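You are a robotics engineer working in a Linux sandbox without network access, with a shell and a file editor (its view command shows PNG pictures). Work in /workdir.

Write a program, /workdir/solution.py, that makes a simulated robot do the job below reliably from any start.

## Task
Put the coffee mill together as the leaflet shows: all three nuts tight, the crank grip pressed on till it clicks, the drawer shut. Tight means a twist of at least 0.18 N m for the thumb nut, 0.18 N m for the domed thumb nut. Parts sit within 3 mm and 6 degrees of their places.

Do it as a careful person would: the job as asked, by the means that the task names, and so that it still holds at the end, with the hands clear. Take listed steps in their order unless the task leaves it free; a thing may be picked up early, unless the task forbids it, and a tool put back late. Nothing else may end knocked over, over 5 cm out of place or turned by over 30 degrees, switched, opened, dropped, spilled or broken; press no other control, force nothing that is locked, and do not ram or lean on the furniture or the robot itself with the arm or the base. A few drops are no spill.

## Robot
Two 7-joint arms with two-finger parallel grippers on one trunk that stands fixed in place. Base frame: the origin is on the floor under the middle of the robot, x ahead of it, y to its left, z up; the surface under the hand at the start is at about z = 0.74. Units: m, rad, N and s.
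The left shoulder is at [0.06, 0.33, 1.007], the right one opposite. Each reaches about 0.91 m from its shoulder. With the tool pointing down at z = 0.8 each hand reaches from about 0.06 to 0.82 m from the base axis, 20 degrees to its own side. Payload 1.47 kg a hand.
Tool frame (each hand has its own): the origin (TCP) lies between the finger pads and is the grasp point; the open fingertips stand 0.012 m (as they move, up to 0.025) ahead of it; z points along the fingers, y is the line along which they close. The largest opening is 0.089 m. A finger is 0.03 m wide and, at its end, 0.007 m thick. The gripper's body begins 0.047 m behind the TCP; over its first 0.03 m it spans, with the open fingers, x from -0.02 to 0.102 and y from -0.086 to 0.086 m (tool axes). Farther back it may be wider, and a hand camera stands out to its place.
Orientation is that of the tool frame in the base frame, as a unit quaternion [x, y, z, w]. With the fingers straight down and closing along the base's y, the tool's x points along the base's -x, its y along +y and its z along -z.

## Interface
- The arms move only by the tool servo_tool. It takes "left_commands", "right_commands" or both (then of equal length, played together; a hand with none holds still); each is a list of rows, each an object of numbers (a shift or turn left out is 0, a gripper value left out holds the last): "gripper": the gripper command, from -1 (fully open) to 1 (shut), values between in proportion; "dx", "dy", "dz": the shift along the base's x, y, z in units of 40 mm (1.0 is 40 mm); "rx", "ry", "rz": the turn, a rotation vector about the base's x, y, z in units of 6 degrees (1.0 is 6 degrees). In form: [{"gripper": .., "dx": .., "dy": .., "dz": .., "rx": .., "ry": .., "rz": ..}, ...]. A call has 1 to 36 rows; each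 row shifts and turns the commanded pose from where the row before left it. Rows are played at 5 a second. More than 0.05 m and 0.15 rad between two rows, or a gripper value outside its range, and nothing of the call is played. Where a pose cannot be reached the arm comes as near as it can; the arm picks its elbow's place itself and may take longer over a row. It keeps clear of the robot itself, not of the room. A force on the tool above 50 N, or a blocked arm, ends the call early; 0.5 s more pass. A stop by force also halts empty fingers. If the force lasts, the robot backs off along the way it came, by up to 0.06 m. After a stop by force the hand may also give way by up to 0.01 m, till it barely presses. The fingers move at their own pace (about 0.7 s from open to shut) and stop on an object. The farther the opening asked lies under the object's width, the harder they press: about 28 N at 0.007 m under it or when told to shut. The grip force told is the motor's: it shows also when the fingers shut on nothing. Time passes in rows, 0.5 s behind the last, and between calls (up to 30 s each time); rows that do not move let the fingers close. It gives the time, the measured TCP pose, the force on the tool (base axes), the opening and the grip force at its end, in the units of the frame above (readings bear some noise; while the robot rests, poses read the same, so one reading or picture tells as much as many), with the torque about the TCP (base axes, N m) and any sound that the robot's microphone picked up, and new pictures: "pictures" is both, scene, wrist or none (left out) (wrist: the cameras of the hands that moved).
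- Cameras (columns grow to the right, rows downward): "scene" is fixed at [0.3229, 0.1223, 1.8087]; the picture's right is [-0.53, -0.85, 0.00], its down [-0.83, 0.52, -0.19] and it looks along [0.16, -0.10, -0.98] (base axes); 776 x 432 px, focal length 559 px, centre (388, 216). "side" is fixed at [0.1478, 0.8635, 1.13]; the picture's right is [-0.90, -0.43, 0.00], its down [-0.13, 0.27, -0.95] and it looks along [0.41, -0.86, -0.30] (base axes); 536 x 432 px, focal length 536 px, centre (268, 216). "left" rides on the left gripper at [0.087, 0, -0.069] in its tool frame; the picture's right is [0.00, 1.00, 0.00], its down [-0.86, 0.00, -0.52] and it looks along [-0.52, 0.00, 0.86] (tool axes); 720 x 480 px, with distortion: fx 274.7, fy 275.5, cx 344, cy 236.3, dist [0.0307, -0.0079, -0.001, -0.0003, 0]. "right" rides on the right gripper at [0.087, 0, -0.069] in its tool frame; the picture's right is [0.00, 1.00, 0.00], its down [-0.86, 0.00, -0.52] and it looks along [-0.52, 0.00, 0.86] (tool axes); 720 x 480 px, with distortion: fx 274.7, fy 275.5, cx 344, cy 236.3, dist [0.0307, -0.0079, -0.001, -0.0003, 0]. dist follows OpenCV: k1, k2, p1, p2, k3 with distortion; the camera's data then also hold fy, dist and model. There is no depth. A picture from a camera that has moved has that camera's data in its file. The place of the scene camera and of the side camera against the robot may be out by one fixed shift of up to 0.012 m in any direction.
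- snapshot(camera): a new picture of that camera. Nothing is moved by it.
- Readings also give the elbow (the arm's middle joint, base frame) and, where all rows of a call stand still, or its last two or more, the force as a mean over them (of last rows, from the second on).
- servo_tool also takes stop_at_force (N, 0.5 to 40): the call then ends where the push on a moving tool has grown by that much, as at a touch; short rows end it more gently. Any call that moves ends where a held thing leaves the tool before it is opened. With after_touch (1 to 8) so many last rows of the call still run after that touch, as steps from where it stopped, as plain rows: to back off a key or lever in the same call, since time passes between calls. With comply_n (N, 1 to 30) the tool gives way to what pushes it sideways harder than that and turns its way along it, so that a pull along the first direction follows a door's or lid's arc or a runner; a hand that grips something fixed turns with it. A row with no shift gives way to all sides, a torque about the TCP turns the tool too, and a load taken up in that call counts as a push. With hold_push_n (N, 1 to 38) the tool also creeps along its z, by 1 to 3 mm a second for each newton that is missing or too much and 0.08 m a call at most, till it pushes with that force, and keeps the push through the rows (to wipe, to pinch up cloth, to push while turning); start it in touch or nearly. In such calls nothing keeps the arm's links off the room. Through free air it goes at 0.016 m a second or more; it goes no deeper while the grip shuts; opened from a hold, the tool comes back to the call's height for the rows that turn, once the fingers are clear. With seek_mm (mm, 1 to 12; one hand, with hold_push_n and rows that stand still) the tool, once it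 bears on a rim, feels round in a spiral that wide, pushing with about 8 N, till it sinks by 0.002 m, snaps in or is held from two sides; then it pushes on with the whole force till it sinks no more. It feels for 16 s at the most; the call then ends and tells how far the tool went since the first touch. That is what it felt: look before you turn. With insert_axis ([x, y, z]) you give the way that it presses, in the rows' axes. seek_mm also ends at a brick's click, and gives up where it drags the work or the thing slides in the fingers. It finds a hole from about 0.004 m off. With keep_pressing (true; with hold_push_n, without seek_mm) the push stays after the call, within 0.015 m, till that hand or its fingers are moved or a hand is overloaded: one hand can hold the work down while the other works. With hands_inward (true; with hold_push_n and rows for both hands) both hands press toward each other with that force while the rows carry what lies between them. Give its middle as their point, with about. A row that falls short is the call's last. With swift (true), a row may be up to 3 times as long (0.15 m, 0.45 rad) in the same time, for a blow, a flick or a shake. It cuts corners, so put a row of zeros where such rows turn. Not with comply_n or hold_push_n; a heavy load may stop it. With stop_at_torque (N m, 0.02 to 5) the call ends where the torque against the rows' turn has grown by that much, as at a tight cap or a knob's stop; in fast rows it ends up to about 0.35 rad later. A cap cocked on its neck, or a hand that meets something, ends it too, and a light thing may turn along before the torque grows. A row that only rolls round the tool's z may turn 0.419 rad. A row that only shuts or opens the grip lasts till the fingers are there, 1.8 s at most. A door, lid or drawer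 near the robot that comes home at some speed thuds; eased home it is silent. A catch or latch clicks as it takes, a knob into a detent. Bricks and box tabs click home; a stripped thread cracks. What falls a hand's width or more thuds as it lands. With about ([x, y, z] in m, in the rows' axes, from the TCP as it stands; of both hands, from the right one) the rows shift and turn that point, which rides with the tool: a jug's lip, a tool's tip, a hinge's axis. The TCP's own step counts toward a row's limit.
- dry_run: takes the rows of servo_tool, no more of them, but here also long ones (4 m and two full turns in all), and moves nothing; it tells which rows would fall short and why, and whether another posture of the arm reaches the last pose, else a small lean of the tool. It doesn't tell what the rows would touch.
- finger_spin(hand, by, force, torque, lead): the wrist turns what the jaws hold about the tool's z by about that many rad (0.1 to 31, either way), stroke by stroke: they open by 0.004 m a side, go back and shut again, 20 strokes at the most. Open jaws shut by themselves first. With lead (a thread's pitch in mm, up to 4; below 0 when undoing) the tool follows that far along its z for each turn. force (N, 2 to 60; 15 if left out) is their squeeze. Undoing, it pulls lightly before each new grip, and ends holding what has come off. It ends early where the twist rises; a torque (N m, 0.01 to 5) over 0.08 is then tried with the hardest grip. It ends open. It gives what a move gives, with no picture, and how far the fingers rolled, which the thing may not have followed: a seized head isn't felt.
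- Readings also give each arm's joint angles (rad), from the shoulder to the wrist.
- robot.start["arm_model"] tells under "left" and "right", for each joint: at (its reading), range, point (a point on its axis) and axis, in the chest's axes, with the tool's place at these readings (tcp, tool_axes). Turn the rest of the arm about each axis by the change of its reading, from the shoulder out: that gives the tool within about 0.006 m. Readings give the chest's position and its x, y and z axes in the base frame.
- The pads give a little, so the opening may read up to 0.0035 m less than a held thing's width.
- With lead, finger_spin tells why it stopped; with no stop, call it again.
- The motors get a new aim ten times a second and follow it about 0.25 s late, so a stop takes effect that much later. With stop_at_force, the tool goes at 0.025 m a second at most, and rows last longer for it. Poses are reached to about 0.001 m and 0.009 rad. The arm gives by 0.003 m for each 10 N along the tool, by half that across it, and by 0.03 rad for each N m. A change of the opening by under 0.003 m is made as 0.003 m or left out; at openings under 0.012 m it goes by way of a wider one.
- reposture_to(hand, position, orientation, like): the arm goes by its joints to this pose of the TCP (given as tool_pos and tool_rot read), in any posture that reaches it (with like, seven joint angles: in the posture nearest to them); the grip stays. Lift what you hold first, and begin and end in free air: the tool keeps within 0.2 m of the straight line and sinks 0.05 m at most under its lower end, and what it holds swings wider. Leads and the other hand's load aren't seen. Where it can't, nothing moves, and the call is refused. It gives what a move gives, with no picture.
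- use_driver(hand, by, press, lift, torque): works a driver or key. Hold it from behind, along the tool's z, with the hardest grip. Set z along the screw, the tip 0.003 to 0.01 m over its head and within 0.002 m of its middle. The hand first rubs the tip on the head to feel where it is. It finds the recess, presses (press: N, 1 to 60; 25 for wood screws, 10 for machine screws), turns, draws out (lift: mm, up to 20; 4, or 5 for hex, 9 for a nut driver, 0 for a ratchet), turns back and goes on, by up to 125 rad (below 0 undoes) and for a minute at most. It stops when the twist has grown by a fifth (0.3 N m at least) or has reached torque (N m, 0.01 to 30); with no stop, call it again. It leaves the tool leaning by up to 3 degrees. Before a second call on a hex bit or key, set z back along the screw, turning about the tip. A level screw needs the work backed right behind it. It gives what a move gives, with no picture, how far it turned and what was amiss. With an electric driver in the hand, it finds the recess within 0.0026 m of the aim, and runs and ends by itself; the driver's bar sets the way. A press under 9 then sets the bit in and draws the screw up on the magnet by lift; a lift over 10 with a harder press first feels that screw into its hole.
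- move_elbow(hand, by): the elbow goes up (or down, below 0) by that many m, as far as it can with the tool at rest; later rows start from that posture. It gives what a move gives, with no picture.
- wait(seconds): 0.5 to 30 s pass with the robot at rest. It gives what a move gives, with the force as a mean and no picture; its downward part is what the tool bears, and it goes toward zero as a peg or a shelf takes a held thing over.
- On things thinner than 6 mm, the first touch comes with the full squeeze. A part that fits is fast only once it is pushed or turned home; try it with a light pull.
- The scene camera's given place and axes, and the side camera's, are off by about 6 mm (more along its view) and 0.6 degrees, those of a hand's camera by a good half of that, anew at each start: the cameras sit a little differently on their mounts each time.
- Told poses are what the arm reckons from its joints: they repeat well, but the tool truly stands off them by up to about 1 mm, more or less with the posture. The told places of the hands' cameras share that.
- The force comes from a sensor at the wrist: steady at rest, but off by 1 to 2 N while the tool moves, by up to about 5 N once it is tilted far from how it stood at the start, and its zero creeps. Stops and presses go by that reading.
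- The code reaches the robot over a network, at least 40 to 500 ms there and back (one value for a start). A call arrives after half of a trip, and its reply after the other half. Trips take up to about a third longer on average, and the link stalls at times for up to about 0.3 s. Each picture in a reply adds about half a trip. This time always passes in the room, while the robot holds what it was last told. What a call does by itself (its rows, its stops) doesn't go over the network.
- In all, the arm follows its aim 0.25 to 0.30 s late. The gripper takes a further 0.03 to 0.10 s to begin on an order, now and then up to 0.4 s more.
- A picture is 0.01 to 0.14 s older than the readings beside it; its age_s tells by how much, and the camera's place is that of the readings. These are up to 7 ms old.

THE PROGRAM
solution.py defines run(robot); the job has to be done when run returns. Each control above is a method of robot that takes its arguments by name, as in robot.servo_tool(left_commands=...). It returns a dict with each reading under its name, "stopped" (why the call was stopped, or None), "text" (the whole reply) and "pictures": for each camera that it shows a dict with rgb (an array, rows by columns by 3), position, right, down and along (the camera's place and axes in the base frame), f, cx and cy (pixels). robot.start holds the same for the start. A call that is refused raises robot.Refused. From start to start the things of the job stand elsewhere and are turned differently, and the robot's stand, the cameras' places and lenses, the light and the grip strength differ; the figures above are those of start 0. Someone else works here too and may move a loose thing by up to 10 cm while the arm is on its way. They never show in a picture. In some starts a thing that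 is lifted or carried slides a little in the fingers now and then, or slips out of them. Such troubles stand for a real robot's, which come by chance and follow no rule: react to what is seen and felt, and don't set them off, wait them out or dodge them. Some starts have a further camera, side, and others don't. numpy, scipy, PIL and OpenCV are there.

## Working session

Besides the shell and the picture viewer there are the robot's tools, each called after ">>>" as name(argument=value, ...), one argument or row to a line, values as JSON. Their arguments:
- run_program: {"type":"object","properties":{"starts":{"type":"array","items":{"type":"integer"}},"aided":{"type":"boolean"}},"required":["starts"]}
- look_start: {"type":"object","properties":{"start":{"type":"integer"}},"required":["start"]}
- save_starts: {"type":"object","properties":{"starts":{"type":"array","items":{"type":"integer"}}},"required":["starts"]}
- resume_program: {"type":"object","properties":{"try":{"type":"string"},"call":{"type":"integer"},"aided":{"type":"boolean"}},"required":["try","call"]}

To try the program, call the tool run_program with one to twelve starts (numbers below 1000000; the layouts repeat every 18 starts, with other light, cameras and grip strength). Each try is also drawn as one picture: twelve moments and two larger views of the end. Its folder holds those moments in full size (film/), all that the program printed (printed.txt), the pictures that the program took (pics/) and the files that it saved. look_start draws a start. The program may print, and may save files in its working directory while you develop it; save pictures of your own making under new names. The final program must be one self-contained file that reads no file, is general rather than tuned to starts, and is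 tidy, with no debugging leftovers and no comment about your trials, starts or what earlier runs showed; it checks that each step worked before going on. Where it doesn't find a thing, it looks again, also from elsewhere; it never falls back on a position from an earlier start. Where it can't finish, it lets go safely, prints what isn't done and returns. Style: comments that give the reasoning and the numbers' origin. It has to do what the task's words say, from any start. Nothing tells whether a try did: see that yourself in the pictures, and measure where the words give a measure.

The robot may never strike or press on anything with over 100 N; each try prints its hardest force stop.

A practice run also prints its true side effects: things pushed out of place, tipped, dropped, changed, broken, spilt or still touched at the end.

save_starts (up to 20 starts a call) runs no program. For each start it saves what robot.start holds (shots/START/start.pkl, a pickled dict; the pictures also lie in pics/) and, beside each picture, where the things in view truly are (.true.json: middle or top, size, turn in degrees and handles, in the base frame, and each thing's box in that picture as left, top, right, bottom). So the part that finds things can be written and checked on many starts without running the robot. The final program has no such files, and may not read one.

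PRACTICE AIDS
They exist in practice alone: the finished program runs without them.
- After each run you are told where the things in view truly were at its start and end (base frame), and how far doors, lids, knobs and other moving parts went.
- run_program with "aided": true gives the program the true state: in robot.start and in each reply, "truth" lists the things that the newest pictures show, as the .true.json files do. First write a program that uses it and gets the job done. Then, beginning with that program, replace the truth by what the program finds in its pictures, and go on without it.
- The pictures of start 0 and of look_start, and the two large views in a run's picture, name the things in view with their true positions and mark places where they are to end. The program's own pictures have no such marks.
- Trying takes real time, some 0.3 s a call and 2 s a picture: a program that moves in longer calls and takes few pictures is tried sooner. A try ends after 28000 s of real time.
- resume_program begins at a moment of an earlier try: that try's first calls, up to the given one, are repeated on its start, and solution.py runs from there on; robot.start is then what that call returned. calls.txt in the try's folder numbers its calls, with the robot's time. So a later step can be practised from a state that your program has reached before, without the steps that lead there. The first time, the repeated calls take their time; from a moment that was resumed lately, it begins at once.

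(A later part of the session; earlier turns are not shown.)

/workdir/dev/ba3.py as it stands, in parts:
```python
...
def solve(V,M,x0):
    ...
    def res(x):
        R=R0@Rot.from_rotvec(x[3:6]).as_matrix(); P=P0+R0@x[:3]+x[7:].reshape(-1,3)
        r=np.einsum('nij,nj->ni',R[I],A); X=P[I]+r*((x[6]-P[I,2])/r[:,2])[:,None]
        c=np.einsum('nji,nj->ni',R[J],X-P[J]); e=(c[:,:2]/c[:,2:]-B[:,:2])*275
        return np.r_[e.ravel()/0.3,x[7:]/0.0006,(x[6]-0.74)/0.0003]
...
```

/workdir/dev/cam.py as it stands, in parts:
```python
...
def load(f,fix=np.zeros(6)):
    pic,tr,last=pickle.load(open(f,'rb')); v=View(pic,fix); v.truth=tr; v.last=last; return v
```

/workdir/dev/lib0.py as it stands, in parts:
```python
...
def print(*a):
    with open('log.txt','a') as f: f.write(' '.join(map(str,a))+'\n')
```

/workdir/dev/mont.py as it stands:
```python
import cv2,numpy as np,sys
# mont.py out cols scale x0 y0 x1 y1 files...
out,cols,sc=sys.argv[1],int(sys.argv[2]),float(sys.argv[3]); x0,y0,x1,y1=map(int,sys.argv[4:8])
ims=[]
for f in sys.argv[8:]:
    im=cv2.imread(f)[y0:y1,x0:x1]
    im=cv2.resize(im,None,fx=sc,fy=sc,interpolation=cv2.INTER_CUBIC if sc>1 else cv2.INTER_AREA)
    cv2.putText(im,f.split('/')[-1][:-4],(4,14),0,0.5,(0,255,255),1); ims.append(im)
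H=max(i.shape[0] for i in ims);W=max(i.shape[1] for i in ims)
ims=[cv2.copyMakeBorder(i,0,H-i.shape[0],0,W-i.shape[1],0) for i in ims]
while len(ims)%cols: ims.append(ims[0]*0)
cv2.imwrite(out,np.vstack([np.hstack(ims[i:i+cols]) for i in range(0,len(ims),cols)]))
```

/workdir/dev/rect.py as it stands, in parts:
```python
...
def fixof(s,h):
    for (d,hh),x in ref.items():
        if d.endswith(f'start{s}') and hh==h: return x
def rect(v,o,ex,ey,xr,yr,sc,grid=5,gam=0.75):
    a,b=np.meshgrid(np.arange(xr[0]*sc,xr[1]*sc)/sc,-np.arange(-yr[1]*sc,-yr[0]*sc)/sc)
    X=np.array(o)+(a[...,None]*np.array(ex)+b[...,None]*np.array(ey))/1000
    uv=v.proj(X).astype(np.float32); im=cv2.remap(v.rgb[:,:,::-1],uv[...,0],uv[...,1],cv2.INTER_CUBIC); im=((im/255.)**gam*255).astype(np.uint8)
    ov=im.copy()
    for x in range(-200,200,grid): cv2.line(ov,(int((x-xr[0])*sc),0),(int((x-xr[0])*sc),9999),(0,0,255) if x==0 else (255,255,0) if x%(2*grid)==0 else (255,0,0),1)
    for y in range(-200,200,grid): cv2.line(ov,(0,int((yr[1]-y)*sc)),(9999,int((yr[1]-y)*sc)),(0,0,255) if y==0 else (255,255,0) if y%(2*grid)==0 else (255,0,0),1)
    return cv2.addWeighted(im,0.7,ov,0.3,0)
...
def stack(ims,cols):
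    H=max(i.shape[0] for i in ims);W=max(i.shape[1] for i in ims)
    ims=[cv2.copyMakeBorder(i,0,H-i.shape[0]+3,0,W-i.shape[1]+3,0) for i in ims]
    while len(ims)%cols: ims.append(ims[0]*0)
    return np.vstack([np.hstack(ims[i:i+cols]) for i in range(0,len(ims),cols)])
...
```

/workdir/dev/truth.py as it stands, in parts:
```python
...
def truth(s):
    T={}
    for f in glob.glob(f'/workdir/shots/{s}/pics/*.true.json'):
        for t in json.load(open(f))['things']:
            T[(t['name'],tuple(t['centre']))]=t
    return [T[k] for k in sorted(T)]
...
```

View /workdir/view/a.png

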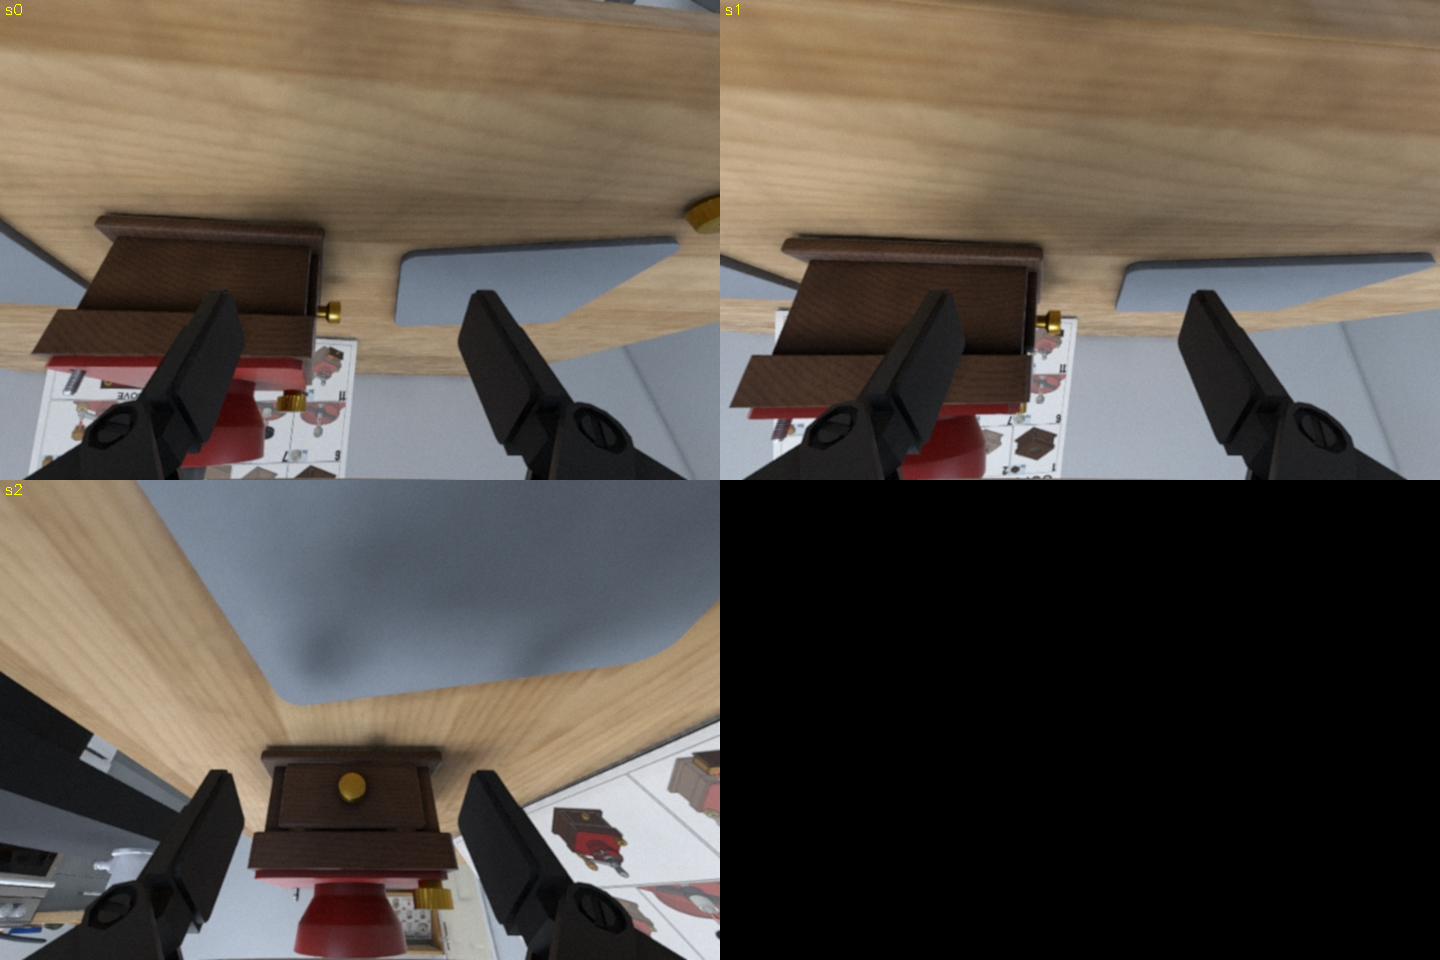

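```bash
cd /workdir; cat > /tmp/z.py <<'EOF'
import sys; sys.path.insert(0,'/workdir/dev')
from rect import *
ims=[]
for n in ('s0','s1'):
    v=load(f'runs/024_start3/{n}.pkl',fixof(3,'left'))
    a=np.radians(179); ex=np.array([np.cos(a),np.sin(a),0]); ey=np.array([-np.sin(a),np.cos(a),0]); c=np.array([0.532,0.1147,0.74])
    for xo in (0.051,0.062):
        ims.append(rect(v,c+ex*xo,-ey,[0,0,1],(40,95),(0,90),6,grid=10,gam=0.5))
cv2.imwrite('view/a.png',stack(ims,4))
EOF
python /tmp/z.py
```

```text
(no output)
```

View /workdir/view/a.png

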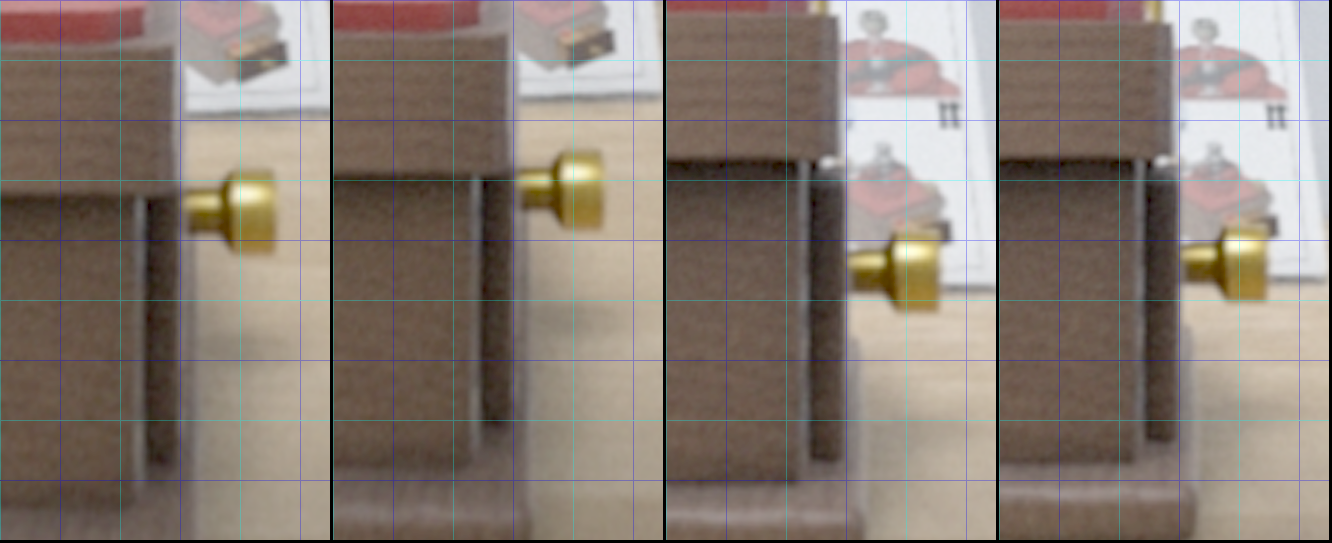

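```bash
cd /workdir
python dev/mont.py view/a.png 2 1.0 0 0 720 480 runs/007_start9/s0_right.png runs/007_start9/s0_left.png runs/007_start9/s3_right.png runs/007_start9/s3_left.png; ls runs/007_start9 | tr '\n' ' '; python -c "
import pickle
t=pickle.load(open('runs/007_start9/truth.pkl','rb'))
print(type(t),len(t)); 
for x in (t if isinstance(t,list) else t.values()): print({k:v for k,v in x.items() if k!='box'}) 
" | cut -c1-250 | head -8
```

```text
c_burr_spindle_68_0.pkl c_burr_spindle_68_0.png c_burr_spindle_68_1.pkl c_burr_spindle_68_1.png c_coffee_mill_body_199_0.pkl c_coffee_mill_body_199_0.png c_coffee_mill_body_199_1.pkl c_coffee_mill_body_199_1.png c_crank_17_0.pkl c_crank_17_0.png c_crank_17_1.pkl c_crank_17_1.png c_crank_grip_-71_0.pkl c_crank_grip_-71_0.png c_crank_grip_-71_1.pkl c_crank_grip_-71_1.png c_domed_thumb_nut_-55_0.pkl c_domed_thumb_nut_-55_0.png c_domed_thumb_nut_-55_1.pkl c_domed_thumb_nut_-55_1.png c_grounds_drawer_527_0.pkl c_grounds_drawer_527_0.png c_grounds_drawer_527_1.pkl c_grounds_drawer_527_1.png c_red_hopper_-174_0.pkl c_red_hopper_-174_0.png c_red_hopper_-174_1.pkl c_red_hopper_-174_1.png c_ring_burr_48_0.pkl c_ring_burr_48_0.png c_ring_burr_48_1.pkl c_ring_burr_48_1.png c_thrust_washer_-77_0.pkl c_thrust_washer_-77_0.png c_thrust_washer_-77_1.pkl c_thrust_washer_-77_1.png c_thumb_nut_344_0.pkl c_thumb_nut_344_0.png c_thumb_nut_344_1.pkl c_thumb_nut_344_1.png c_thumb_nut_404_0.pkl c_thumb_nut_404_0.png c_thumb_nut_404_1.pkl c_thumb_nut_404_1.png c_white_bush_330_0.pkl c_white_bush_330_0.png c_white_bush_330_1.pkl c_white_bush_330_1.png calls.txt film film.png log.txt pics printed.txt s0_left.pkl s0_left.png s0_right.pkl s0_right.png s1_left.pkl s1_left.png s1_right.pkl s1_right.png s2_left.pkl s2_left.png s2_right.pkl s2_right.png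 s3_left.pkl s3_left.png s3_right.pkl s3_right.png s4_left.pkl s4_left.png s4_right.pkl s4_right.png solution.py truth.pkl <class 'list'> 15
{'name': 'coffee mill body', 'centre': [0.546, 0.199, 0.791], 'size': [0.145, 0.145, 0.102], 'yaw': -89.0, 'tilt': 0, 'foot_top_z': [0.74, 0.842]}
{'name': 'burr spindle', 'centre': [0.389, 0.068, 0.8], 'size': [0.032, 0.032, 0.12], 'yaw': 18.0, 'tilt': 0, 'foot_top_z': [0.74, 0.859]}
{'name': 'ring burr', 'centre': [0.611, 0.048, 0.758], 'size': [0.05, 0.05, 0.024], 'yaw': 160.0, 'tilt': 15, 'foot_top_z': [0.738, 0.778]}
{'name': 'red hopper', 'centre': [0.537, -0.174, 0.772], 'size': [0.128, 0.128, 0.048], 'yaw': -90.0, 'tilt': 0, 'foot_top_z': [0.748, 0.796]}
{'name': 'white bush', 'centre': [0.493, 0.33, 0.749], 'size': [0.018, 0.018, 0.012], 'yaw': -11.0, 'tilt': 90, 'foot_top_z': [0.736, 0.762]}
{'name': 'thrust washer', 'centre': [0.493, -0.077, 0.752], 'size': [0.038, 0.038, 0.008], 'yaw': 87.0, 'tilt': 0, 'foot_top_z': [0.748, 0.756]}
{'name': 'crank', 'centre': [0.497, 0.017, 0.757], 'size': [0.106, 0.022, 0.019], 'yaw': 95.0, 'tilt': 0, 'foot_top_z': [0.748, 0.767]}
```

View /workdir/view/a.png

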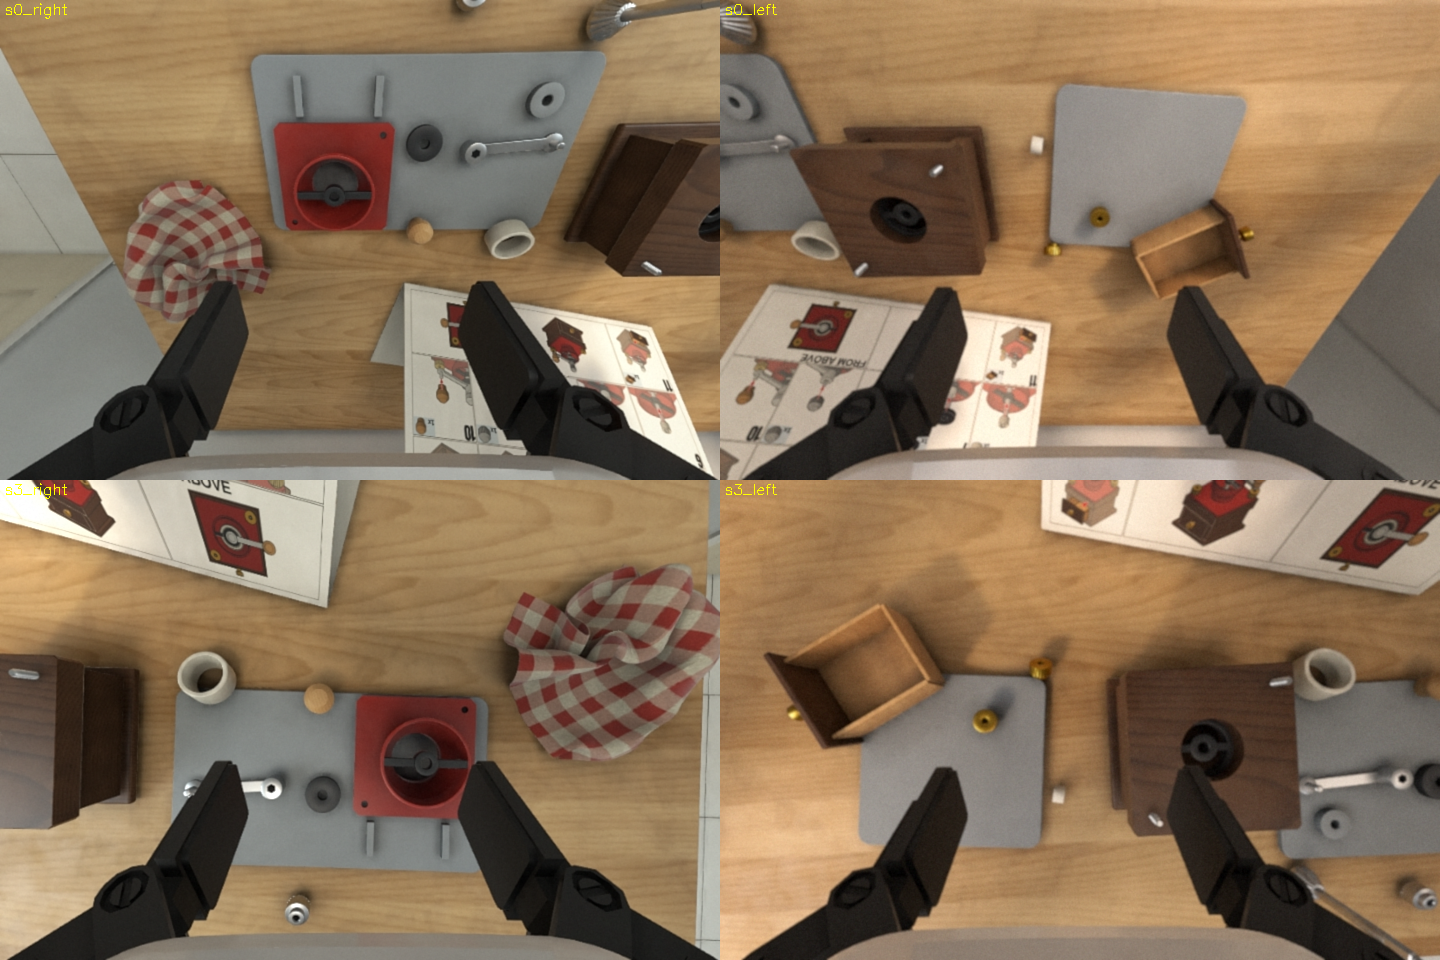

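```bash
cd /workdir; cp solution.py dev/last_test.py; mkdir -p src; cat > dev/data.py <<'EOF'
import glob,pickle,os,numpy as np
def folder(s):
    g=glob.glob(f'/workdir/runs/00[67]_start{s}')+glob.glob(f'/workdir/runs/008_start{s}')
    return g[0] if g else None
STARTS=[s for s in range(18) if folder(s)]
def truth(s):
    f=folder(s)+'/truth.pkl'
    return pickle.load(open(f,'rb')) if os.path.exists(f) else None
ref=pickle.load(open('/workdir/dev/cal_ref.pkl','rb'))
def fixof(s,h):
    for (d,hh),x in ref.items():
        if d.endswith(f'start{s}') and hh==h: return x
EOF
python - <<'EOF'
import sys; sys.path.insert(0,'dev')
from data import *
print(STARTS, os.listdir(folder(14))[:40])
for s in STARTS:
    T=truth(s)
    if T: print(s,[(t['name'][-7:],t['centre'],t['size'],t['yaw']) for t in T if 'leaflet' in t['name']], len(T))
p,t,l=pickle.load(open(folder(9)+'/s0_left.pkl','rb')); print({k:v for k,v in p.items() if k!='rgb'}); print(l.keys())
st=pickle.load(open('shots/9/start.pkl','rb')); print(st['arm_model']['left'])
EOF
```

```text
[0, 1, 2, 3, 4, 5, 6, 7, 8, 9, 10, 11, 12, 13, 14, 16, 17] ['f6.png', 'g5.png', 's3_right.png', 'log.txt', 'f7.png', 'film', 'f3.png', 'g3.png', 'f4.pkl', 'calls.txt', 'g3.pkl', 's1_left.pkl', 'solution.py', 's3_left.pkl', 'f7.pkl', 'g0.png', 's0_right.pkl', 'f1.pkl', 'g4.png', 's1_right.pkl', 'g1.pkl', 'f2.png', 'f4.png', 's0_right.png', 'f5.pkl', 'g6.png', 'f3.pkl', 's2_right.png', 's2_left.png', 's3_right.pkl', 's2_right.pkl', 'g2.pkl', 'g7.pkl', 'f5.png', 's1_left.png', 'printed.txt', 'f2.pkl', 'g7.png', 'g6.pkl', 's2_left.pkl']
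0 [('leaflet', [0.873, 0.118, 0.873], [0.42, 0.193, 0.265], -95.0)] 15
1 [('leaflet', [0.907, 0.186, 0.873], [0.42, 0.193, 0.265], -92.0)] 15
2 [('leaflet', [0.951, 0.018, 0.873], [0.42, 0.193, 0.265], -85.0)] 15
3 [('leaflet', [0.842, 0.028, 0.873], [0.42, 0.193, 0.265], -97.0)] 15
4 [('leaflet', [0.972, 0.292, 0.873], [0.42, 0.193, 0.265], -91.0)] 15
5 [('leaflet', [0.896, 0.167, 0.873], [0.42, 0.193, 0.265], -90.0)] 15
6 [('leaflet', [0.976, 0.272, 0.873], [0.42, 0.193, 0.265], -90.0)] 15
7 [('leaflet', [0.893, 0.026, 0.873], [0.42, 0.193, 0.265], -80.0)] 15
8 [('leaflet', [0.802, 0.038, 0.873], [0.42, 0.193, 0.265], -94.0)] 15
9 [('leaflet', [0.835, 0.111, 0.873], [0.42, 0.193, 0.265], -102.0)] 15
10 [('leaflet', [0.795, -0.006, 0.873], [0.42, 0.193, 0.265], -87.0)] 15
11 [('leaflet', [0.879, 0.072, 0.873], [0.42, 0.193, 0.265], -103.0)] 15
12 [('leaflet', [0.879, 0.023, 0.873], [0.42, 0.193, 0.265], -105.0)] 15
13 [('leaflet', [0.822, 0.095, 0.873], [0.42, 0.193, 0.265], -84.0)] 15
16 [('leaflet', [0.912, 0.077, 0.873], [0.42, 0.193, 0.265], -84.0)] 15
17 [('leaflet', [0.878, 0.205, 0.873], [0.42, 0.193, 0.265], -92.0)] 15
{'position': array([0.4204, 0.3602, 1.0593]), 'right': array([-6.0e-04,  1.0e+00,  1.6e-03]), 'down': array([ 8.549e-01, -3.000e-04,  5.188e-01]), 'along': array([ 0.5188,  0.0018, -0.8549]), 'f': 274.7, 'cx': 344.0, 'cy': 236.3, 'fy': 275.5, 'dist': array([ 0.0307, -0.0079, -0.001 , -0.0003,  0.    ]), 'model': 'radial', 'age_s': 0.015}
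dict_keys(['stopped', 'text', 't', 'left_tool_pos', 'left_tool_rot', 'left_wrist_force', 'left_ft_torque', 'left_gripper_width', 'left_gripper_force', 'left_joint angles', 'left_elbow', 'right_tool_pos', 'right_tool_rot', 'right_wrist_force', 'right_ft_torque', 'right_gripper_width', 'right_gripper_force', 'right_joint angles', 'right_elbow', 'chest position', 'chest axes', 'truth', 'arm_model', "left joints allow a turn about the tool's z of", "right joints allow a turn about the tool's z of"])
{'at': [1.46084, -0.83549, -0.74351, 2.05181, -0.53669, 1.7455, -2.33525], 'range': [[-3.05433, 3.05433], [-2.02458, 2.05949], [-3.05433, 3.05433], [-0.05236, 3.15905], [-3.05433, 3.05433], [-1.65806, 3.10669], [-3.05433, 3.05433]], 'point': [[0.06, 0.33, 0.0], [0.06, 0.33, 0.0], [0.0361, 0.546, 0.1966], [0.0743, 0.5241, 0.2252], [0.3284, 0.3166, 0.3503], [0.3284, 0.3166, 0.3503], [0.3812, 0.2619, 0.2533]], 'axis': [[0.0, 0.0, -1.0], [0.994, 0.1098, 0.0], [0.0814, -0.7371, -0.6709], [0.6818, 0.5322, -0.502], [-0.6822, 0.7102, -0.1736], [0.721, 0.693, 0.0019], [-0.0012, -0.0015, 1.0]], 'slides': [False, False, False, False, False, False, False], 'tcp': [0.3814, 0.2621, 0.1035], 'tool_axes': [[-1.0, -0.0011, -0.0012], [-0.0011, 1.0, 0.0015], [0.0012, 0.0015, -1.0]]}
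```

```bash
cd /workdir; cat > src/a_base.py <<'EOF'
"""Puts the coffee mill together with two arms, by sight and touch."""
import itertools
import math

import cv2
import numpy as np
from scipy import ndimage
from scipy.spatial.transform import Rotation

MM = 0.001
DEG = math.pi / 180
X, Y, Z = np.eye(3)
TABLE = 0.74                # height of the table top, from the task
HANDS = ("left", "right")


# ---------------------------------------------------------------- poses
# A pose is a 4 x 4 matrix that takes points of a part or a tool to the base frame.

def shift(*offset):
    pose = np.eye(4)
    pose[:3, 3] = np.hstack(offset)
    return pose


def turn(axis, angle=1.0):
    pose = np.eye(4)
    pose[:3, :3] = Rotation.from_rotvec(np.asarray(axis) * angle).as_matrix()
    return pose


def inverse(pose):
    back = np.eye(4)
    back[:3, :3] = pose[:3, :3].T
    back[:3, 3] = -pose[:3, 3] @ pose[:3, :3]
    return back


def carry(pose, points):
    return points @ pose[:3, :3].T + pose[:3, 3]


def nudged(pose, step):
    """The pose shifted by step[:3] and turned about its own origin by step[3:], in base axes."""
    return shift(pose[:3, 3] + step[:3]) @ turn(step[3:]) @ shift(-pose[:3, 3]) @ pose


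def difference(pose, start):
    """The step that nudges start to pose."""
    return np.r_[pose[:3, 3] - start[:3, 3],
                 Rotation.from_matrix(pose[:3, :3] @ start[:3, :3].T).as_rotvec()]


def heading(pose):
    return math.atan2(pose[1, 0], pose[0, 0])


def lean(pose):
    return math.acos(np.clip(pose[2, 2], -1, 1))


def wrap(angle, period=2 * math.pi):
    return (angle + period / 2) % period - period / 2


def norm(vectors):
    return np.linalg.norm(vectors, axis=-1)


def unit(vectors):
    return vectors / (norm(vectors)[..., None] + 1e-12)


def grid(*axes):
    return np.stack(np.meshgrid(*axes, indexing="ij"), -1)
EOF
cat > src/b_shapes.py <<'EOF'


# ---------------------------------------------------------------- shapes

class Solid:
    """An outline swept round a rectangle, all in mm.

    The outline lists (distance outside the rectangle, height) from the bottom up; core is the
    rectangle's half size. A core of nothing gives a turned part, a distance of 0 a sharp box.
    A solid without material is a hole in the solids before it.
    """

    def __init__(self, material, outline, core=(0, 0), at=(0, 0, 0), about=(0, 0, 0)):
        self.material = material
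        self.outline = np.array(outline, float) * MM
        self.core = np.array(core, float) * MM
        self.pose = shift(np.array(at) * MM) @ turn(about, DEG)

    def holds(self, points):
        local = carry(inverse(self.pose), points)
        out = np.abs(local[..., :2]) - self.core
        distance = norm(np.maximum(out, 0)) + np.minimum(out.max(-1), 0)
        return distance < np.interp(local[..., 2], *self.outline.T[::-1], left=-1, right=-1)

    def edges(self, spacing):
        """Rows of (point, tangent, face normal, next face normal).

        Creases have no normals, as they show from every side. The other rows lie on a round
        flank, and show only where it turns away from the camera.
        """
        rows, nothing = [], np.zeros(3)
        angles = (np.arange(48) + 0.5) * 7.5 * DEG

        def outward(angle):
            return np.array([math.cos(angle), math.sin(angle), 0])

        def rim(angle, distance, height):
            way = outward(angle)
            corner = np.sign(way) * np.r_[self.core + min(distance, 0), 0]
            return corner + max(distance, 0) * way + height * Z

        def line(a, b, normals=(nothing, nothing)):
            count = max(1, round(norm(b - a) / spacing))
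            if norm(b - a) > 1e-5:
                rows.extend([a + (b - a) * (k + 0.5) / count, unit(b - a), *normals] for k in range(count))

        for distance, height in self.outline:
            count = 4 * max(2, round(distance * math.pi / 2 / spacing))
            for start in np.arange(count) * 2 * math.pi / count:
                a, middle, b = start + np.array([1e-6, 0.5, 1 - 1e-6]) * 2 * math.pi / count
                line(rim(a - 1e-5, distance, height), rim(a, distance, height))
                if distance > 0:
                    rows.append([rim(middle, distance, height), outward(middle + 90 * DEG), nothing, nothing])
        for low, high in zip(self.outline, self.outline[1:]):
            wider, rise = high - low
            if max(low[0], high[0]) <= 0:
                for angle in angles[6::12]:
                    line(rim(angle, *low), rim(angle, *high))
            elif rise > 0.3 * MM:
                for angle in angles:
                    normals = [rise * outward(angle + side * 3.75 * DEG) - wider * Z for side in (-1, 1)]
                    line(rim(angle, *low), rim(angle, *high), normals)
        rows = np.array(rows) @ self.pose[:3, :3].T
        rows[:, 0] += self.pose[:3, 3]
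        return rows


class Shape:
    """A thing's geometry: its edges, a sample of its coloured surface and a grid of distances."""

    def __init__(self, cell, solids, turned=False):
        self.cell, self.turned = cell * MM, turned
        edges = np.vstack([solid.edges(1.5 * self.cell) for solid in solids])
        self.low, self.high = edges[:, 0].min(0), edges[:, 0].max(0)
        self.middle, self.radius = (self.low + self.high) / 2, norm(self.high - self.low) / 2
        self.origin = self.low - 11.5 * self.cell
        cells = grid(*(np.arange(a, b + 12 * self.cell, self.cell) for a, b in zip(self.origin, self.high)))
        owner = np.zeros(cells.shape[:3], int)
        for number, solid in enumerate(solids, 1):
            owner[solid.holds(cells)] = number if solid.material else 0
        outside, inside = (ndimage.distance_transform_edt(mask) for mask in (owner == 0, owner > 0))
        self.distances = (np.where(owner, 0.5 - inside, outside - 0.5) * self.cell).astype(np.float32)
        slope = np.stack(np.gradient(ndimage.gaussian_filter(self.distances, 0.8)), -1)

        self.edges = edges[np.abs(self.distance(edges[:, 0])) < 1.3 * self.cell]
        self.edge_out = unit(slope[self.index(self.edges[:, 0])])
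        skin = np.argwhere(inside == 1)
        skin = tuple(skin[np.random.default_rng(0).permutation(len(skin))[:3000]].T)
        self.skin_out = unit(slope[skin])
        self.skin = cells[skin] + self.skin_out * self.cell / 2
        self.materials = np.array([solids[number - 1].material for number in owner[skin]])

    def index(self, points):
        cells = np.clip(np.rint((points - self.origin) / self.cell), 0, np.array(self.distances.shape) - 1)
        return tuple(np.moveaxis(cells.astype(int), -1, 0))

    def distance(self, points):
        """How far the points lie outside the shape; under 0 inside, and no more than the grid's rim."""
        return self.distances[self.index(points)]


def rod(material, radius, bottom, top, x=0, y=0):
    return Solid(material, [(radius, bottom), (radius, top)], at=(x, y, 0))


def box(material, half_x, half_y, bottom, top, x=0, y=0):
    return Solid(material, [(0, bottom), (0, top)], (half_x, half_y), (x, y, 0))


STUD = 52.3         # mm from the mill's axis along x and y, for both studs
THROW = 85          # mm from the crank's hub to its pin


def make_shapes():
    """The parts as measured in close pictures; z is up as they sit in the mill."""
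    studs = [(STUD, STUD), (-STUD, -STUD)]
    return {
        "body": Shape(1.5, [
            Solid("walnut", [(4, 0), (4, 11), (2, 13)], (68.5, 68.5)),
            box("walnut", 63, 63, 13, 62), box(None, 44.5, 57, 13, 62, y=-6),
            box("walnut", 68, 68, 62, 86), rod(None, 26, 72, 86), rod(None, 21.5, 62, 72),
            box("iron", 22, 3.2, 64, 72), rod("iron", 12, 64, 72), rod(None, 4.6, 64, 72),
            *(rod("steel", 3, 86, 102, *stud) for stud in studs)]),
        "spindle": Shape(0.8, [
            rod("steel", 4, 0, 8), Solid("steel", [(16, 8), (16, 12), (8.2, 28)]),
            rod("steel", 4.75, 28, 91), rod("steel", 4.3, 91, 107.5), rod("steel", 3, 107.5, 119.5)], True),
        "ring": Shape(0.8, [rod("ceramic", 25, 0, 24), rod(None, 20, 0, 24)], True),
        "hopper": Shape(1.2, [
            Solid("red", [(7, 0), (7, 5)], (57, 57)), *(rod(None, 3.5, 0, 5, *stud) for stud in studs),
            Solid("red", [(29, 5), (29, 15), (36, 25), (40.5, 48)]),
            Solid(None, [(24, 0), (26, 15), (33, 25), (38, 48)]),
            box("iron", 37, 4, 42, 48), rod("iron", 11, 38, 48), rod(None, 5.5, 38, 48)]),
        "nut": Shape(0.6, [rod("brass", 7.5, 0, 4), rod("brass", 12.5, 4, 16), rod(None, 3.2, 0, 16)], True),
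        "bush": Shape(0.6, [rod("white", 9, 0, 12), rod(None, 5.5, 0, 12)], True),
        "washer": Shape(0.6, [rod("black", 19, 0, 8), rod(None, 5.5, 0, 8)], True),
        "crank": Shape(0.7, [
            rod("steel", 11, 0, 17), box("steel", 33, 5.7, 0, 5, x=43), rod("steel", 9.5, 0, 5, x=THROW),
            rod("steel", 3.2, 5, 19, x=THROW), rod(None, 4.5, 0, 17)]),
        "dome": Shape(0.6, [
            rod("steel", 7.5, 0, 4), Solid("steel", [(12.5, 4), (12.5, 16), (8, 22)]), rod(None, 3.2, 0, 12)], True),
        "grip": Shape(0.7, [
            Solid("beech", [(9.5, 0), (9.5, 9), (15, 17), (15, 26), (8.5, 34)]), rod(None, 3.4, 0, 15)], True),
        "drawer": Shape(1.2, [
            box("beech", 43, 55, 0, 44.5, y=12), box(None, 39, 53, 4, 44.5, y=10),
            box("walnut", 51, 3, 0, 48, y=-46),
            Solid("brass", [(4.5, 0), (4.5, 8), (9, 11), (9, 18)], at=(0, -49, 24), about=(90, 0, 0))]),
        "big board": Shape(2, [Solid("grey", [(12, 0), (12, 8)], (83, 158))]),
        "small board": Shape(2, [Solid("grey", [(12, 0), (12, 8)], (83, 88))]),
        "leaflet": Shape(5, [
            Solid("paper", [(0, -5), (0, 0)], (210, 148.5), (0, 67, 132.5), (63, 0, 0))]),
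    }
EOF
cat > src/c_see.py <<'EOF'


# ---------------------------------------------------------------- pictures

def finger_reach(width):
    """How far the fingertips stand ahead of the TCP: they swing on 55 mm links as they close."""
    return 0.0246 - (0.055 - math.sqrt(0.055 ** 2 - (width / 2 - 0.009) ** 2))


def finger_corners(width):
    """Corners of the convex pieces of both fingers, pad and links, in the tool frame."""
    tip, inner = finger_reach(width), width / 2
    sections = [[(0.015, 0, 0.007, 0), (0.015, 0, 0.009, -0.02), (0.015, 0, 0.012, -0.039)],
                [(0.016, 0.002, 0.014, -0.034), (0.019, 0, 0.034, -0.052), (0.019, -0.01, 0.04, -0.075)]]
    return [np.array([(sx * x, side * (inner + y), tip + z) for x, *ys, z in piece for y in ys for sx in (-1, 1)])
            for piece in sections for side in (-1, 1)]


def sample(image, pixels):
    """Values of the image at pixel positions (..., 2), interpolated."""
    flat = pixels.reshape(-1, 2).astype(np.float32)
    padded = np.resize(flat, (len(flat) // 1000 + 1, 1000, 2))
    values = cv2.remap(image, padded, None, cv2.INTER_LINEAR, borderMode=cv2.BORDER_REPLICATE)
    return values.reshape(-1, *image.shape[2:])[:len(flat)].reshape(pixels.shape[:-1] + image.shape[2:])


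class Eye:
    """What is learnt of a hand's camera: how it sits off its told place, and how it tints."""

    def __init__(self):
        self.mount = np.eye(4)
        self.wood = np.ones(3, np.float32)


# The hand cameras in the tool frame, from the task: right, down, along and place.
CAMERA = shift(0.0868, 0, -0.069) @ turn(Y, -31.14 * DEG) @ turn(Z, 90 * DEG)


class View:
    """One picture of a hand's camera, without distortion and in linear light."""

    def __init__(self, picture, eye, width):
        self.eye, self.width = eye, width
        self.told = shift(picture["position"])
        self.told[:3, :3] = Rotation.from_matrix(
            np.column_stack([picture[axis] for axis in ("right", "down", "along")])).as_matrix()
        self.focal = np.array([picture["f"], picture.get("fy", picture["f"])])
        self.centre = np.array([picture["cx"], picture["cy"]])
        self.size = np.array(picture["rgb"].shape[1::-1])
        lens = np.array([[self.focal[0], 0, self.centre[0]], [0, self.focal[1], self.centre[1]], [0, 0, 1]])
        source = cv2.initUndistortRectifyMap(lens, np.array(picture.get("dist", np.zeros(5)), float), None, lens,
                                             tuple(self.size.tolist()), cv2.CV_32FC2)[0]
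        linear = (picture["rgb"].astype(np.float32) / 255) ** 2.2
        self.light = cv2.GaussianBlur(cv2.remap(linear, source, None, cv2.INTER_CUBIC), (0, 0), 0.6).clip(0)
        self.outside = ((source < 3) | (source > self.size - 4)).any(-1)
        self.outside[-int(0.1 * self.size[1]):] = True      # the palm fills the lowest tenth
        fingers = np.zeros(self.outside.shape, np.uint8)
        for corners in finger_corners(width):
            seen = carry(inverse(CAMERA @ eye.mount), corners)
            cv2.fillConvexPoly(fingers, cv2.convexHull(self.pixels(seen).astype(np.int32)), 1)
        self.fingers = cv2.dilate(fingers, np.ones((15, 15))) > 0
        self.fields = {}

    @property
    def pose(self):
        return self.told @ self.eye.mount

    def pixels(self, seen):
        return seen[..., :2] / np.maximum(seen[..., 2:], 0.01) * self.focal + self.centre

    def project(self, points):
        return self.pixels(carry(inverse(self.pose), points))

    def motion(self, points):
        """Pixels moved for each metre that the points move: (n, 2, 3)."""
        seen, axes = carry(inverse(self.pose), points), self.pose[:3, :3].T
        return (axes[:2] - (seen[:, :2] / seen[:, 2:])[..., None] * axes[2]) * (self.focal / seen[:, 2:])[..., None]

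    def shows(self, points):
        """Which points lie in the picture and aren't behind the gripper."""
        seen = carry(inverse(self.pose), points)
        column, row = np.moveaxis(np.clip(self.pixels(seen), 0, self.size - 1).astype(int), -1, 0)
        between_pads = np.abs(carry(CAMERA @ self.eye.mount, seen)[..., 1]) < self.width / 2 - 1.5 * MM
        return (seen[..., 2] > 0.04) & ~self.outside[row, column] & (between_pads | ~self.fingers[row, column])

    def field(self, blur):
        """Edge directions as doubled angles, so that both polarities add up; length 0 to 1."""
        if blur not in self.fields:
            tone = np.log(self.light / self.eye.wood + 0.05)
            gx, gy = (cv2.Sobel(tone, -1, *order, scale=1 / 8) for order in ((1, 0), (0, 1)))
            xx, yy, xy = ((a * b).mean(-1) for a, b in ((gx, gx), (gy, gy), (gx, gy)))
            field = np.dstack([xx - yy, 2 * xy]) / (xx + yy + 0.06 ** 2)[..., None]
            self.fields[blur] = cv2.GaussianBlur(field, (0, 0), blur)
        return self.fields[blur]


class Thing:
    """A part or a piece of the surroundings, with the pose where it was last seen."""

    def __init__(self, kind, shape, pose):
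        self.kind, self.shape, self.pose = kind, shape, pose

    def at(self, pose):
        return Thing(self.kind, self.shape, pose)

    @property
    def middle(self):
        return carry(self.pose, self.shape.middle)

    def distance(self, points):
        return self.shape.distance(carry(inverse(self.pose), points))


RAY_STEPS = np.cumsum(np.linspace(1.5, 7, 48)) * MM      # fine near the point, 0.2 m in all


def in_sight(view, thing, points, outward, others):
    """Which points of the thing's surface the camera sees."""
    start = points + outward * thing.shape.cell
    ray = unit(view.pose[:3, 3] - start)
    clear = view.shows(points)
    for other in [thing, *others]:
        towards = other.middle - start
        along = (towards * ray).sum(-1)
        near = clear & (norm(towards - along.clip(0, RAY_STEPS[-1])[:, None] * ray) < other.shape.radius)
        if near.any():
            steps = RAY_STEPS[RAY_STEPS < along[near].max() + other.shape.radius]
            passed = start[near, None] + ray[near, None] * steps[:, None]
            clear[near] = (other.distance(passed) > 0).all(-1)
    return clear


def visible_edges(view, thing, others=(), most=300):
    """Points on the edges that the camera sees, and the edges' normals in the picture."""
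    point, tangent, first, second = thing.shape.edges.transpose(1, 0, 2)
    ray = carry(inverse(thing.pose), view.pose[:3, 3]) - point
    chosen = np.flatnonzero((first * ray).sum(-1) * (second * ray).sum(-1) <= 0)
    chosen = chosen[(np.arange(len(chosen)) * 0.618034 % 1) < most / len(chosen)]     # evenly thinned
    axes = thing.pose[:3, :3].T
    points = carry(thing.pose, point[chosen])
    clear = in_sight(view, thing, points, thing.shape.edge_out[chosen] @ axes, others)
    points, tangents = points[clear], tangent[chosen][clear] @ axes
    along = unit(np.einsum("nij,nj->ni", view.motion(points), tangents))
    return points, along[:, ::-1] * (-1, 1)


def visible_skin(view, thing, others=(), most=200):
    """Points on the faces that the camera sees, and their materials."""
    points = carry(thing.pose, thing.shape.skin[:most])
    outward = thing.shape.skin_out[:most] @ thing.pose[:3, :3].T
    facing = np.flatnonzero((outward * unit(view.pose[:3, 3] - points)).sum(-1) > 0.3)
    chosen = facing[in_sight(view, thing, points[facing], outward[facing], others)]
    return points[chosen], thing.shape.materials[chosen]


def edge_offsets(view, points, normals, spread):
    """Where the picture's edge lies from each point along its normal (pixels), and how clear it is."""
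    half = int(2.5 * spread) + 2
    steps = np.arange(-half, half + 1)
    strip = view.project(points)[:, None] + steps[:, None] * normals[:, None]
    aside = normals[:, None, ::-1] * (-1, 1)
    left, right = (sample(view.light, strip + side * aside) / view.eye.wood for side in (-1, 1))
    level = ndimage.uniform_filter1d((left + right).mean(-1) / 2, 7, axis=1, mode="nearest") + 0.05
    across = (np.gradient((left + right) / 2, axis=1) ** 2).mean(-1)
    along = (((right - left) / 2) ** 2).mean(-1)
    slope = np.sqrt(across)
    contrast = (across - along).clip(0) / level ** 2
    clarity = contrast / (contrast + 0.06 ** 2)
    before, here, after = slope[:, :-2], slope[:, 1:-1], slope[:, 2:]
    peak = (here >= before) & (here > after)
    offsets = steps[1:-1] + peak * (after - before) / (2 * (2 * here - before - after).clip(1e-9))
    merit = peak * clarity[:, 1:-1] * np.exp(-0.5 * (offsets / spread) ** 2)
    best = np.arange(len(points)), merit.argmax(1)
    return offsets[best], merit[best]


def doubt(place, angle):
    """The information of a pose that is known to so many mm and degrees."""
    return np.diag(1 / np.r_[np.ones(3) * place * MM, np.ones(3) * angle * DEG] ** 2)


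def fit(things, views, others=(), spreads=(3, 2, 1.3, 1, 0.8), prior=doubt(5, 10), eyes=()):
    """Moves the things, and the given eyes on their mounts, till the edges lie on those in the views.

    Gauss-Newton steps, each with a narrower search along the edges' normals.
    """
    starts, mounts = [thing.pose for thing in things], [eye.mount for eye in eyes]
    count = 6 * (len(things) + len(eyes))
    for spread in spreads:
        matrix, pull = np.zeros((count, count)), np.zeros(count)
        for k, (thing, view) in itertools.product(enumerate(things), views):
            points, normals = visible_edges(view, thing, [other for other in (*things, *others) if other is not thing])
            if len(points) < 8:
                continue
            offsets, merit = edge_offsets(view, points, normals, spread)
            push = np.einsum("ni,nij->nj", normals, view.motion(points))
            rows = np.zeros((len(points), count))
            rows[:, 6 * k:6 * k + 6] = np.hstack([push, np.cross(points - thing.pose[:3, 3], push)])
            if view.eye in eyes:
                first, axes = 6 * (len(things) + eyes.index(view.eye)), view.told[:3, :3]
                rows[:, first:first + 6] = -np.hstack([push @ axes, np.cross(points - view.pose[:3, 3], push) @ axes])
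            weights = merit * 0.5       # neighbouring points share their errors: count 1.4 px each
            matrix += rows.T @ (rows * weights[:, None])
            pull += rows.T @ (offsets * weights)
        known = [(prior, difference(thing.pose, start)) for thing, start in zip(things, starts)]
        known += [(doubt(5, 0.5), difference(eye.mount, mount)) for eye, mount in zip(eyes, mounts)]
        for k, (information, moved) in enumerate(known):
            matrix[6 * k:6 * k + 6, 6 * k:6 * k + 6] += information
            pull[6 * k:6 * k + 6] -= information @ moved
        steps = np.linalg.solve(matrix, pull).reshape(-1, 6)
        for thing, step in zip(things, steps):
            thing.pose = nudged(thing.pose, step)
        for eye, step in zip(eyes, steps[len(things):]):
            eye.mount = nudged(eye.mount, step)
EOF
cat > dev/v.py <<'EOF'
import sys,glob,pickle,time,os
sys.path.insert(0,'/workdir/dev')
from data import *
for f in sorted(glob.glob('/workdir/src/[a-d]_*.py')): exec(compile(open(f).read(),f,'exec'))
KIND={'coffee mill body':'body','burr spindle':'spindle','ring burr':'ring','red hopper':'hopper','white bush':'bush','thrust washer':'washer','crank':'crank','grounds drawer':'drawer','thumb nut':'nut','domed thumb nut':'dome','crank grip':'grip','coffee mill leaflet':'leaflet'}
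def kind_of(t):
    if t['name']=='grey drying board': return 'big board' if max(t['size'])>0.3 else 'small board'
    return KIND.get(t['name'])
def eyes_of(s,cal=True):
    E={}
    for h in HANDS:
        E[h]=Eye(); f=fixof(s,h)
        if cal and f is not None: E[h].mount=shift(f[:3])@turn(f[3:])
    return E
def loadview(f,E):
    pic,tr,last=pickle.load(open(f,'rb'))
    h=min(HANDS,key=lambda h:norm(np.array(last[h+'_tool_pos'])-pic['position']))
    v=View(pic,E[h],last[h+'_gripper_width']); v.hand=h; v.truth=tr; v.last=last; v.name=os.path.basename(f)[:-4]; return v
def survey(s,E): return [loadview(f'{folder(s)}/s{k}_{h}.pkl',E) for k in (0,1,3,4) for h in HANDS]
def setwood(E,V):
    for h in HANDS:
        px=np.vstack([v.light[~v.outside&~v.fingers][::7] for v in V if v.eye is E[h]])
        m=(px[:,0]>1.3*px[:,1])&(px[:,1]>1.4*px[:,2])&(px[:,0]<3*px[:,1])
        E[h].wood=np.median(px[m],0).astype(np.float32)
def draw(v,things,c=None,half=None,out=400,others=(),gam=0.42):
    c=v.project(things[0].middle) if c is None else c
    half=half or max(14,things[0].shape.radius*1.15*v.focal[0]/carry(inverse(v.pose),things[0].middle)[2])
    sc=out/(2*half); M=np.array([[sc,0,out/2-sc*c[0]],[0,sc,out/2-sc*c[1]]])
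    im=cv2.warpAffine(((v.light/v.eye.wood*[0.5,0.3,0.13]*1.2).clip(0,1)**gam*255).astype(np.uint8)[:,:,::-1].copy(),M,(out,out),flags=cv2.INTER_CUBIC)
    for t in things:
        p,n=visible_edges(v,t,[o for o in (*things,*others) if o is not t],most=900)
        for q in v.project(p)@M[:,:2].T+M[:,2]: cv2.circle(im,(int(q[0]*16),int(q[1]*16)),10,(0,255,0),-1,cv2.LINE_AA,4)
    return im
def stack(ims,cols):
    H=max(i.shape[0] for i in ims);W=max(i.shape[1] for i in ims)
    ims=[cv2.copyMakeBorder(i,0,H-i.shape[0]+2,0,W-i.shape[1]+2,0) for i in ims]
    while len(ims)%cols: ims.append(ims[0]*0)
    return np.vstack([np.hstack(ims[i:i+cols]) for i in range(0,len(ims),cols)])
def truepose(t,shape):
    k=kind_of(t); R=turn(Z,t['yaw']*DEG)
    if k=='leaflet': return shift(t['centre'][:2],TABLE)@R@shift(0,-0.0965,0)
    if 'board' in k:
        if (t['size'][0]>t['size'][1]): R=R@turn(Z,90*DEG)
        return shift(t['centre'][:2],TABLE)@R
    return shift(t['centre'])@R@shift(-shape.middle)
EOF
cat > /tmp/t.py <<'EOF'
exec(open('/workdir/dev/v.py').read())
t0=time.time(); S=make_shapes(); print(time.time()-t0)
for k,s in S.items(): print(k,len(s.edges),s.distances.shape,np.round((s.high-s.low)*1000,1),np.round(s.middle*1000,1))
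s=3; E=eyes_of(s); V=survey(s,E); setwood(E,V); print([e.wood for e in E.values()])
print([(t['name'],t['size']) for t in truth(s)])
T=[Thing(kind_of(t),S[kind_of(t)],truepose(t,S[kind_of(t)])) for t in truth(s) if kind_of(t)]
ims=[]
for v in V[:2]+V[4:6]:
    im=draw(v,T,c=np.array([360,240]),half=360,out=900)[150:750]
    f=cv2.resize((v.fingers|v.outside).astype(np.uint8),(900,600)); im[cv2.morphologyEx(f,cv2.MORPH_GRADIENT,np.ones((2,2)))>0]=(255,0,255)
    ims.append(im)
cv2.imwrite('/workdir/view/a.png',stack(ims,2))
EOF
python /tmp/t.py
```

```text
4.4223082065582275
body 4582 (121, 121, 92) [145. 145. 102.] [ 0.  0. 51.]
spindle 5228 (64, 64, 173) [ 32.   32.  119.5] [ 0.   0.  59.8]
ring 2392 (86, 86, 54) [50. 50. 24.] [ 0.  0. 12.]
hopper 5371 (131, 131, 64) [128. 128.  48.] [ 0.  0. 24.]
nut 2008 (66, 66, 51) [25. 25. 16.] [-0.  0.  8.]
bush 1456 (54, 54, 44) [18. 18. 12.] [0. 0. 6.]
washer 1208 (87, 87, 37) [38. 38.  8.] [0. 0. 4.]
crank 3016 (175, 55, 51) [105.5  22.   19. ] [41.7  0.   9.5]
dome 2208 (66, 66, 61) [25. 25. 22.] [-0.  0. 11.]
grip 2828 (67, 67, 73) [30. 30. 34.] [-0.  0. 17.]
drawer 2004 (109, 136, 64) [102. 134.  48.] [ 0.  0. 24.]
big board 832 (119, 194, 28) [190. 340.   8.] [0. 0. 4.]
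small board 648 (119, 124, 28) [190. 200.   8.] [0. 0. 4.]
leaflet 388 (108, 52, 77) [420.  139.3 266.9] [  0.   69.2 131.4]
[array([0.2555803 , 0.17529435, 0.09959136], dtype=float32), array([0.31718522, 0.20280401, 0.10972455], dtype=float32)]
[('coffee mill body', [0.145, 0.145, 0.102]), ('burr spindle', [0.032, 0.032, 0.12]), ('ring burr', [0.05, 0.05, 0.024]), ('red hopper', [0.128, 0.128, 0.048]), ('white bush', [0.018, 0.018, 0.012]), ('thrust washer', [0.038, 0.038, 0.008]), ('crank', [0.106, 0.022, 0.019]), ('grounds drawer', [0.102, 0.134, 0.048]), ('thumb nut', [0.025, 0.025, 0.016]), ('thumb nut', [0.025, 0.025, 0.016]), ('domed thumb nut', [0.025, 0.025, 0.022]), ('crank grip', [0.03, 0.03, 0.034]), ('grey drying board', [0.34, 0.19, 0.017]), ('grey drying board', [0.2, 0.19, 0.008]), ('coffee mill leaflet', [0.42, 0.193, 0.265])]
```

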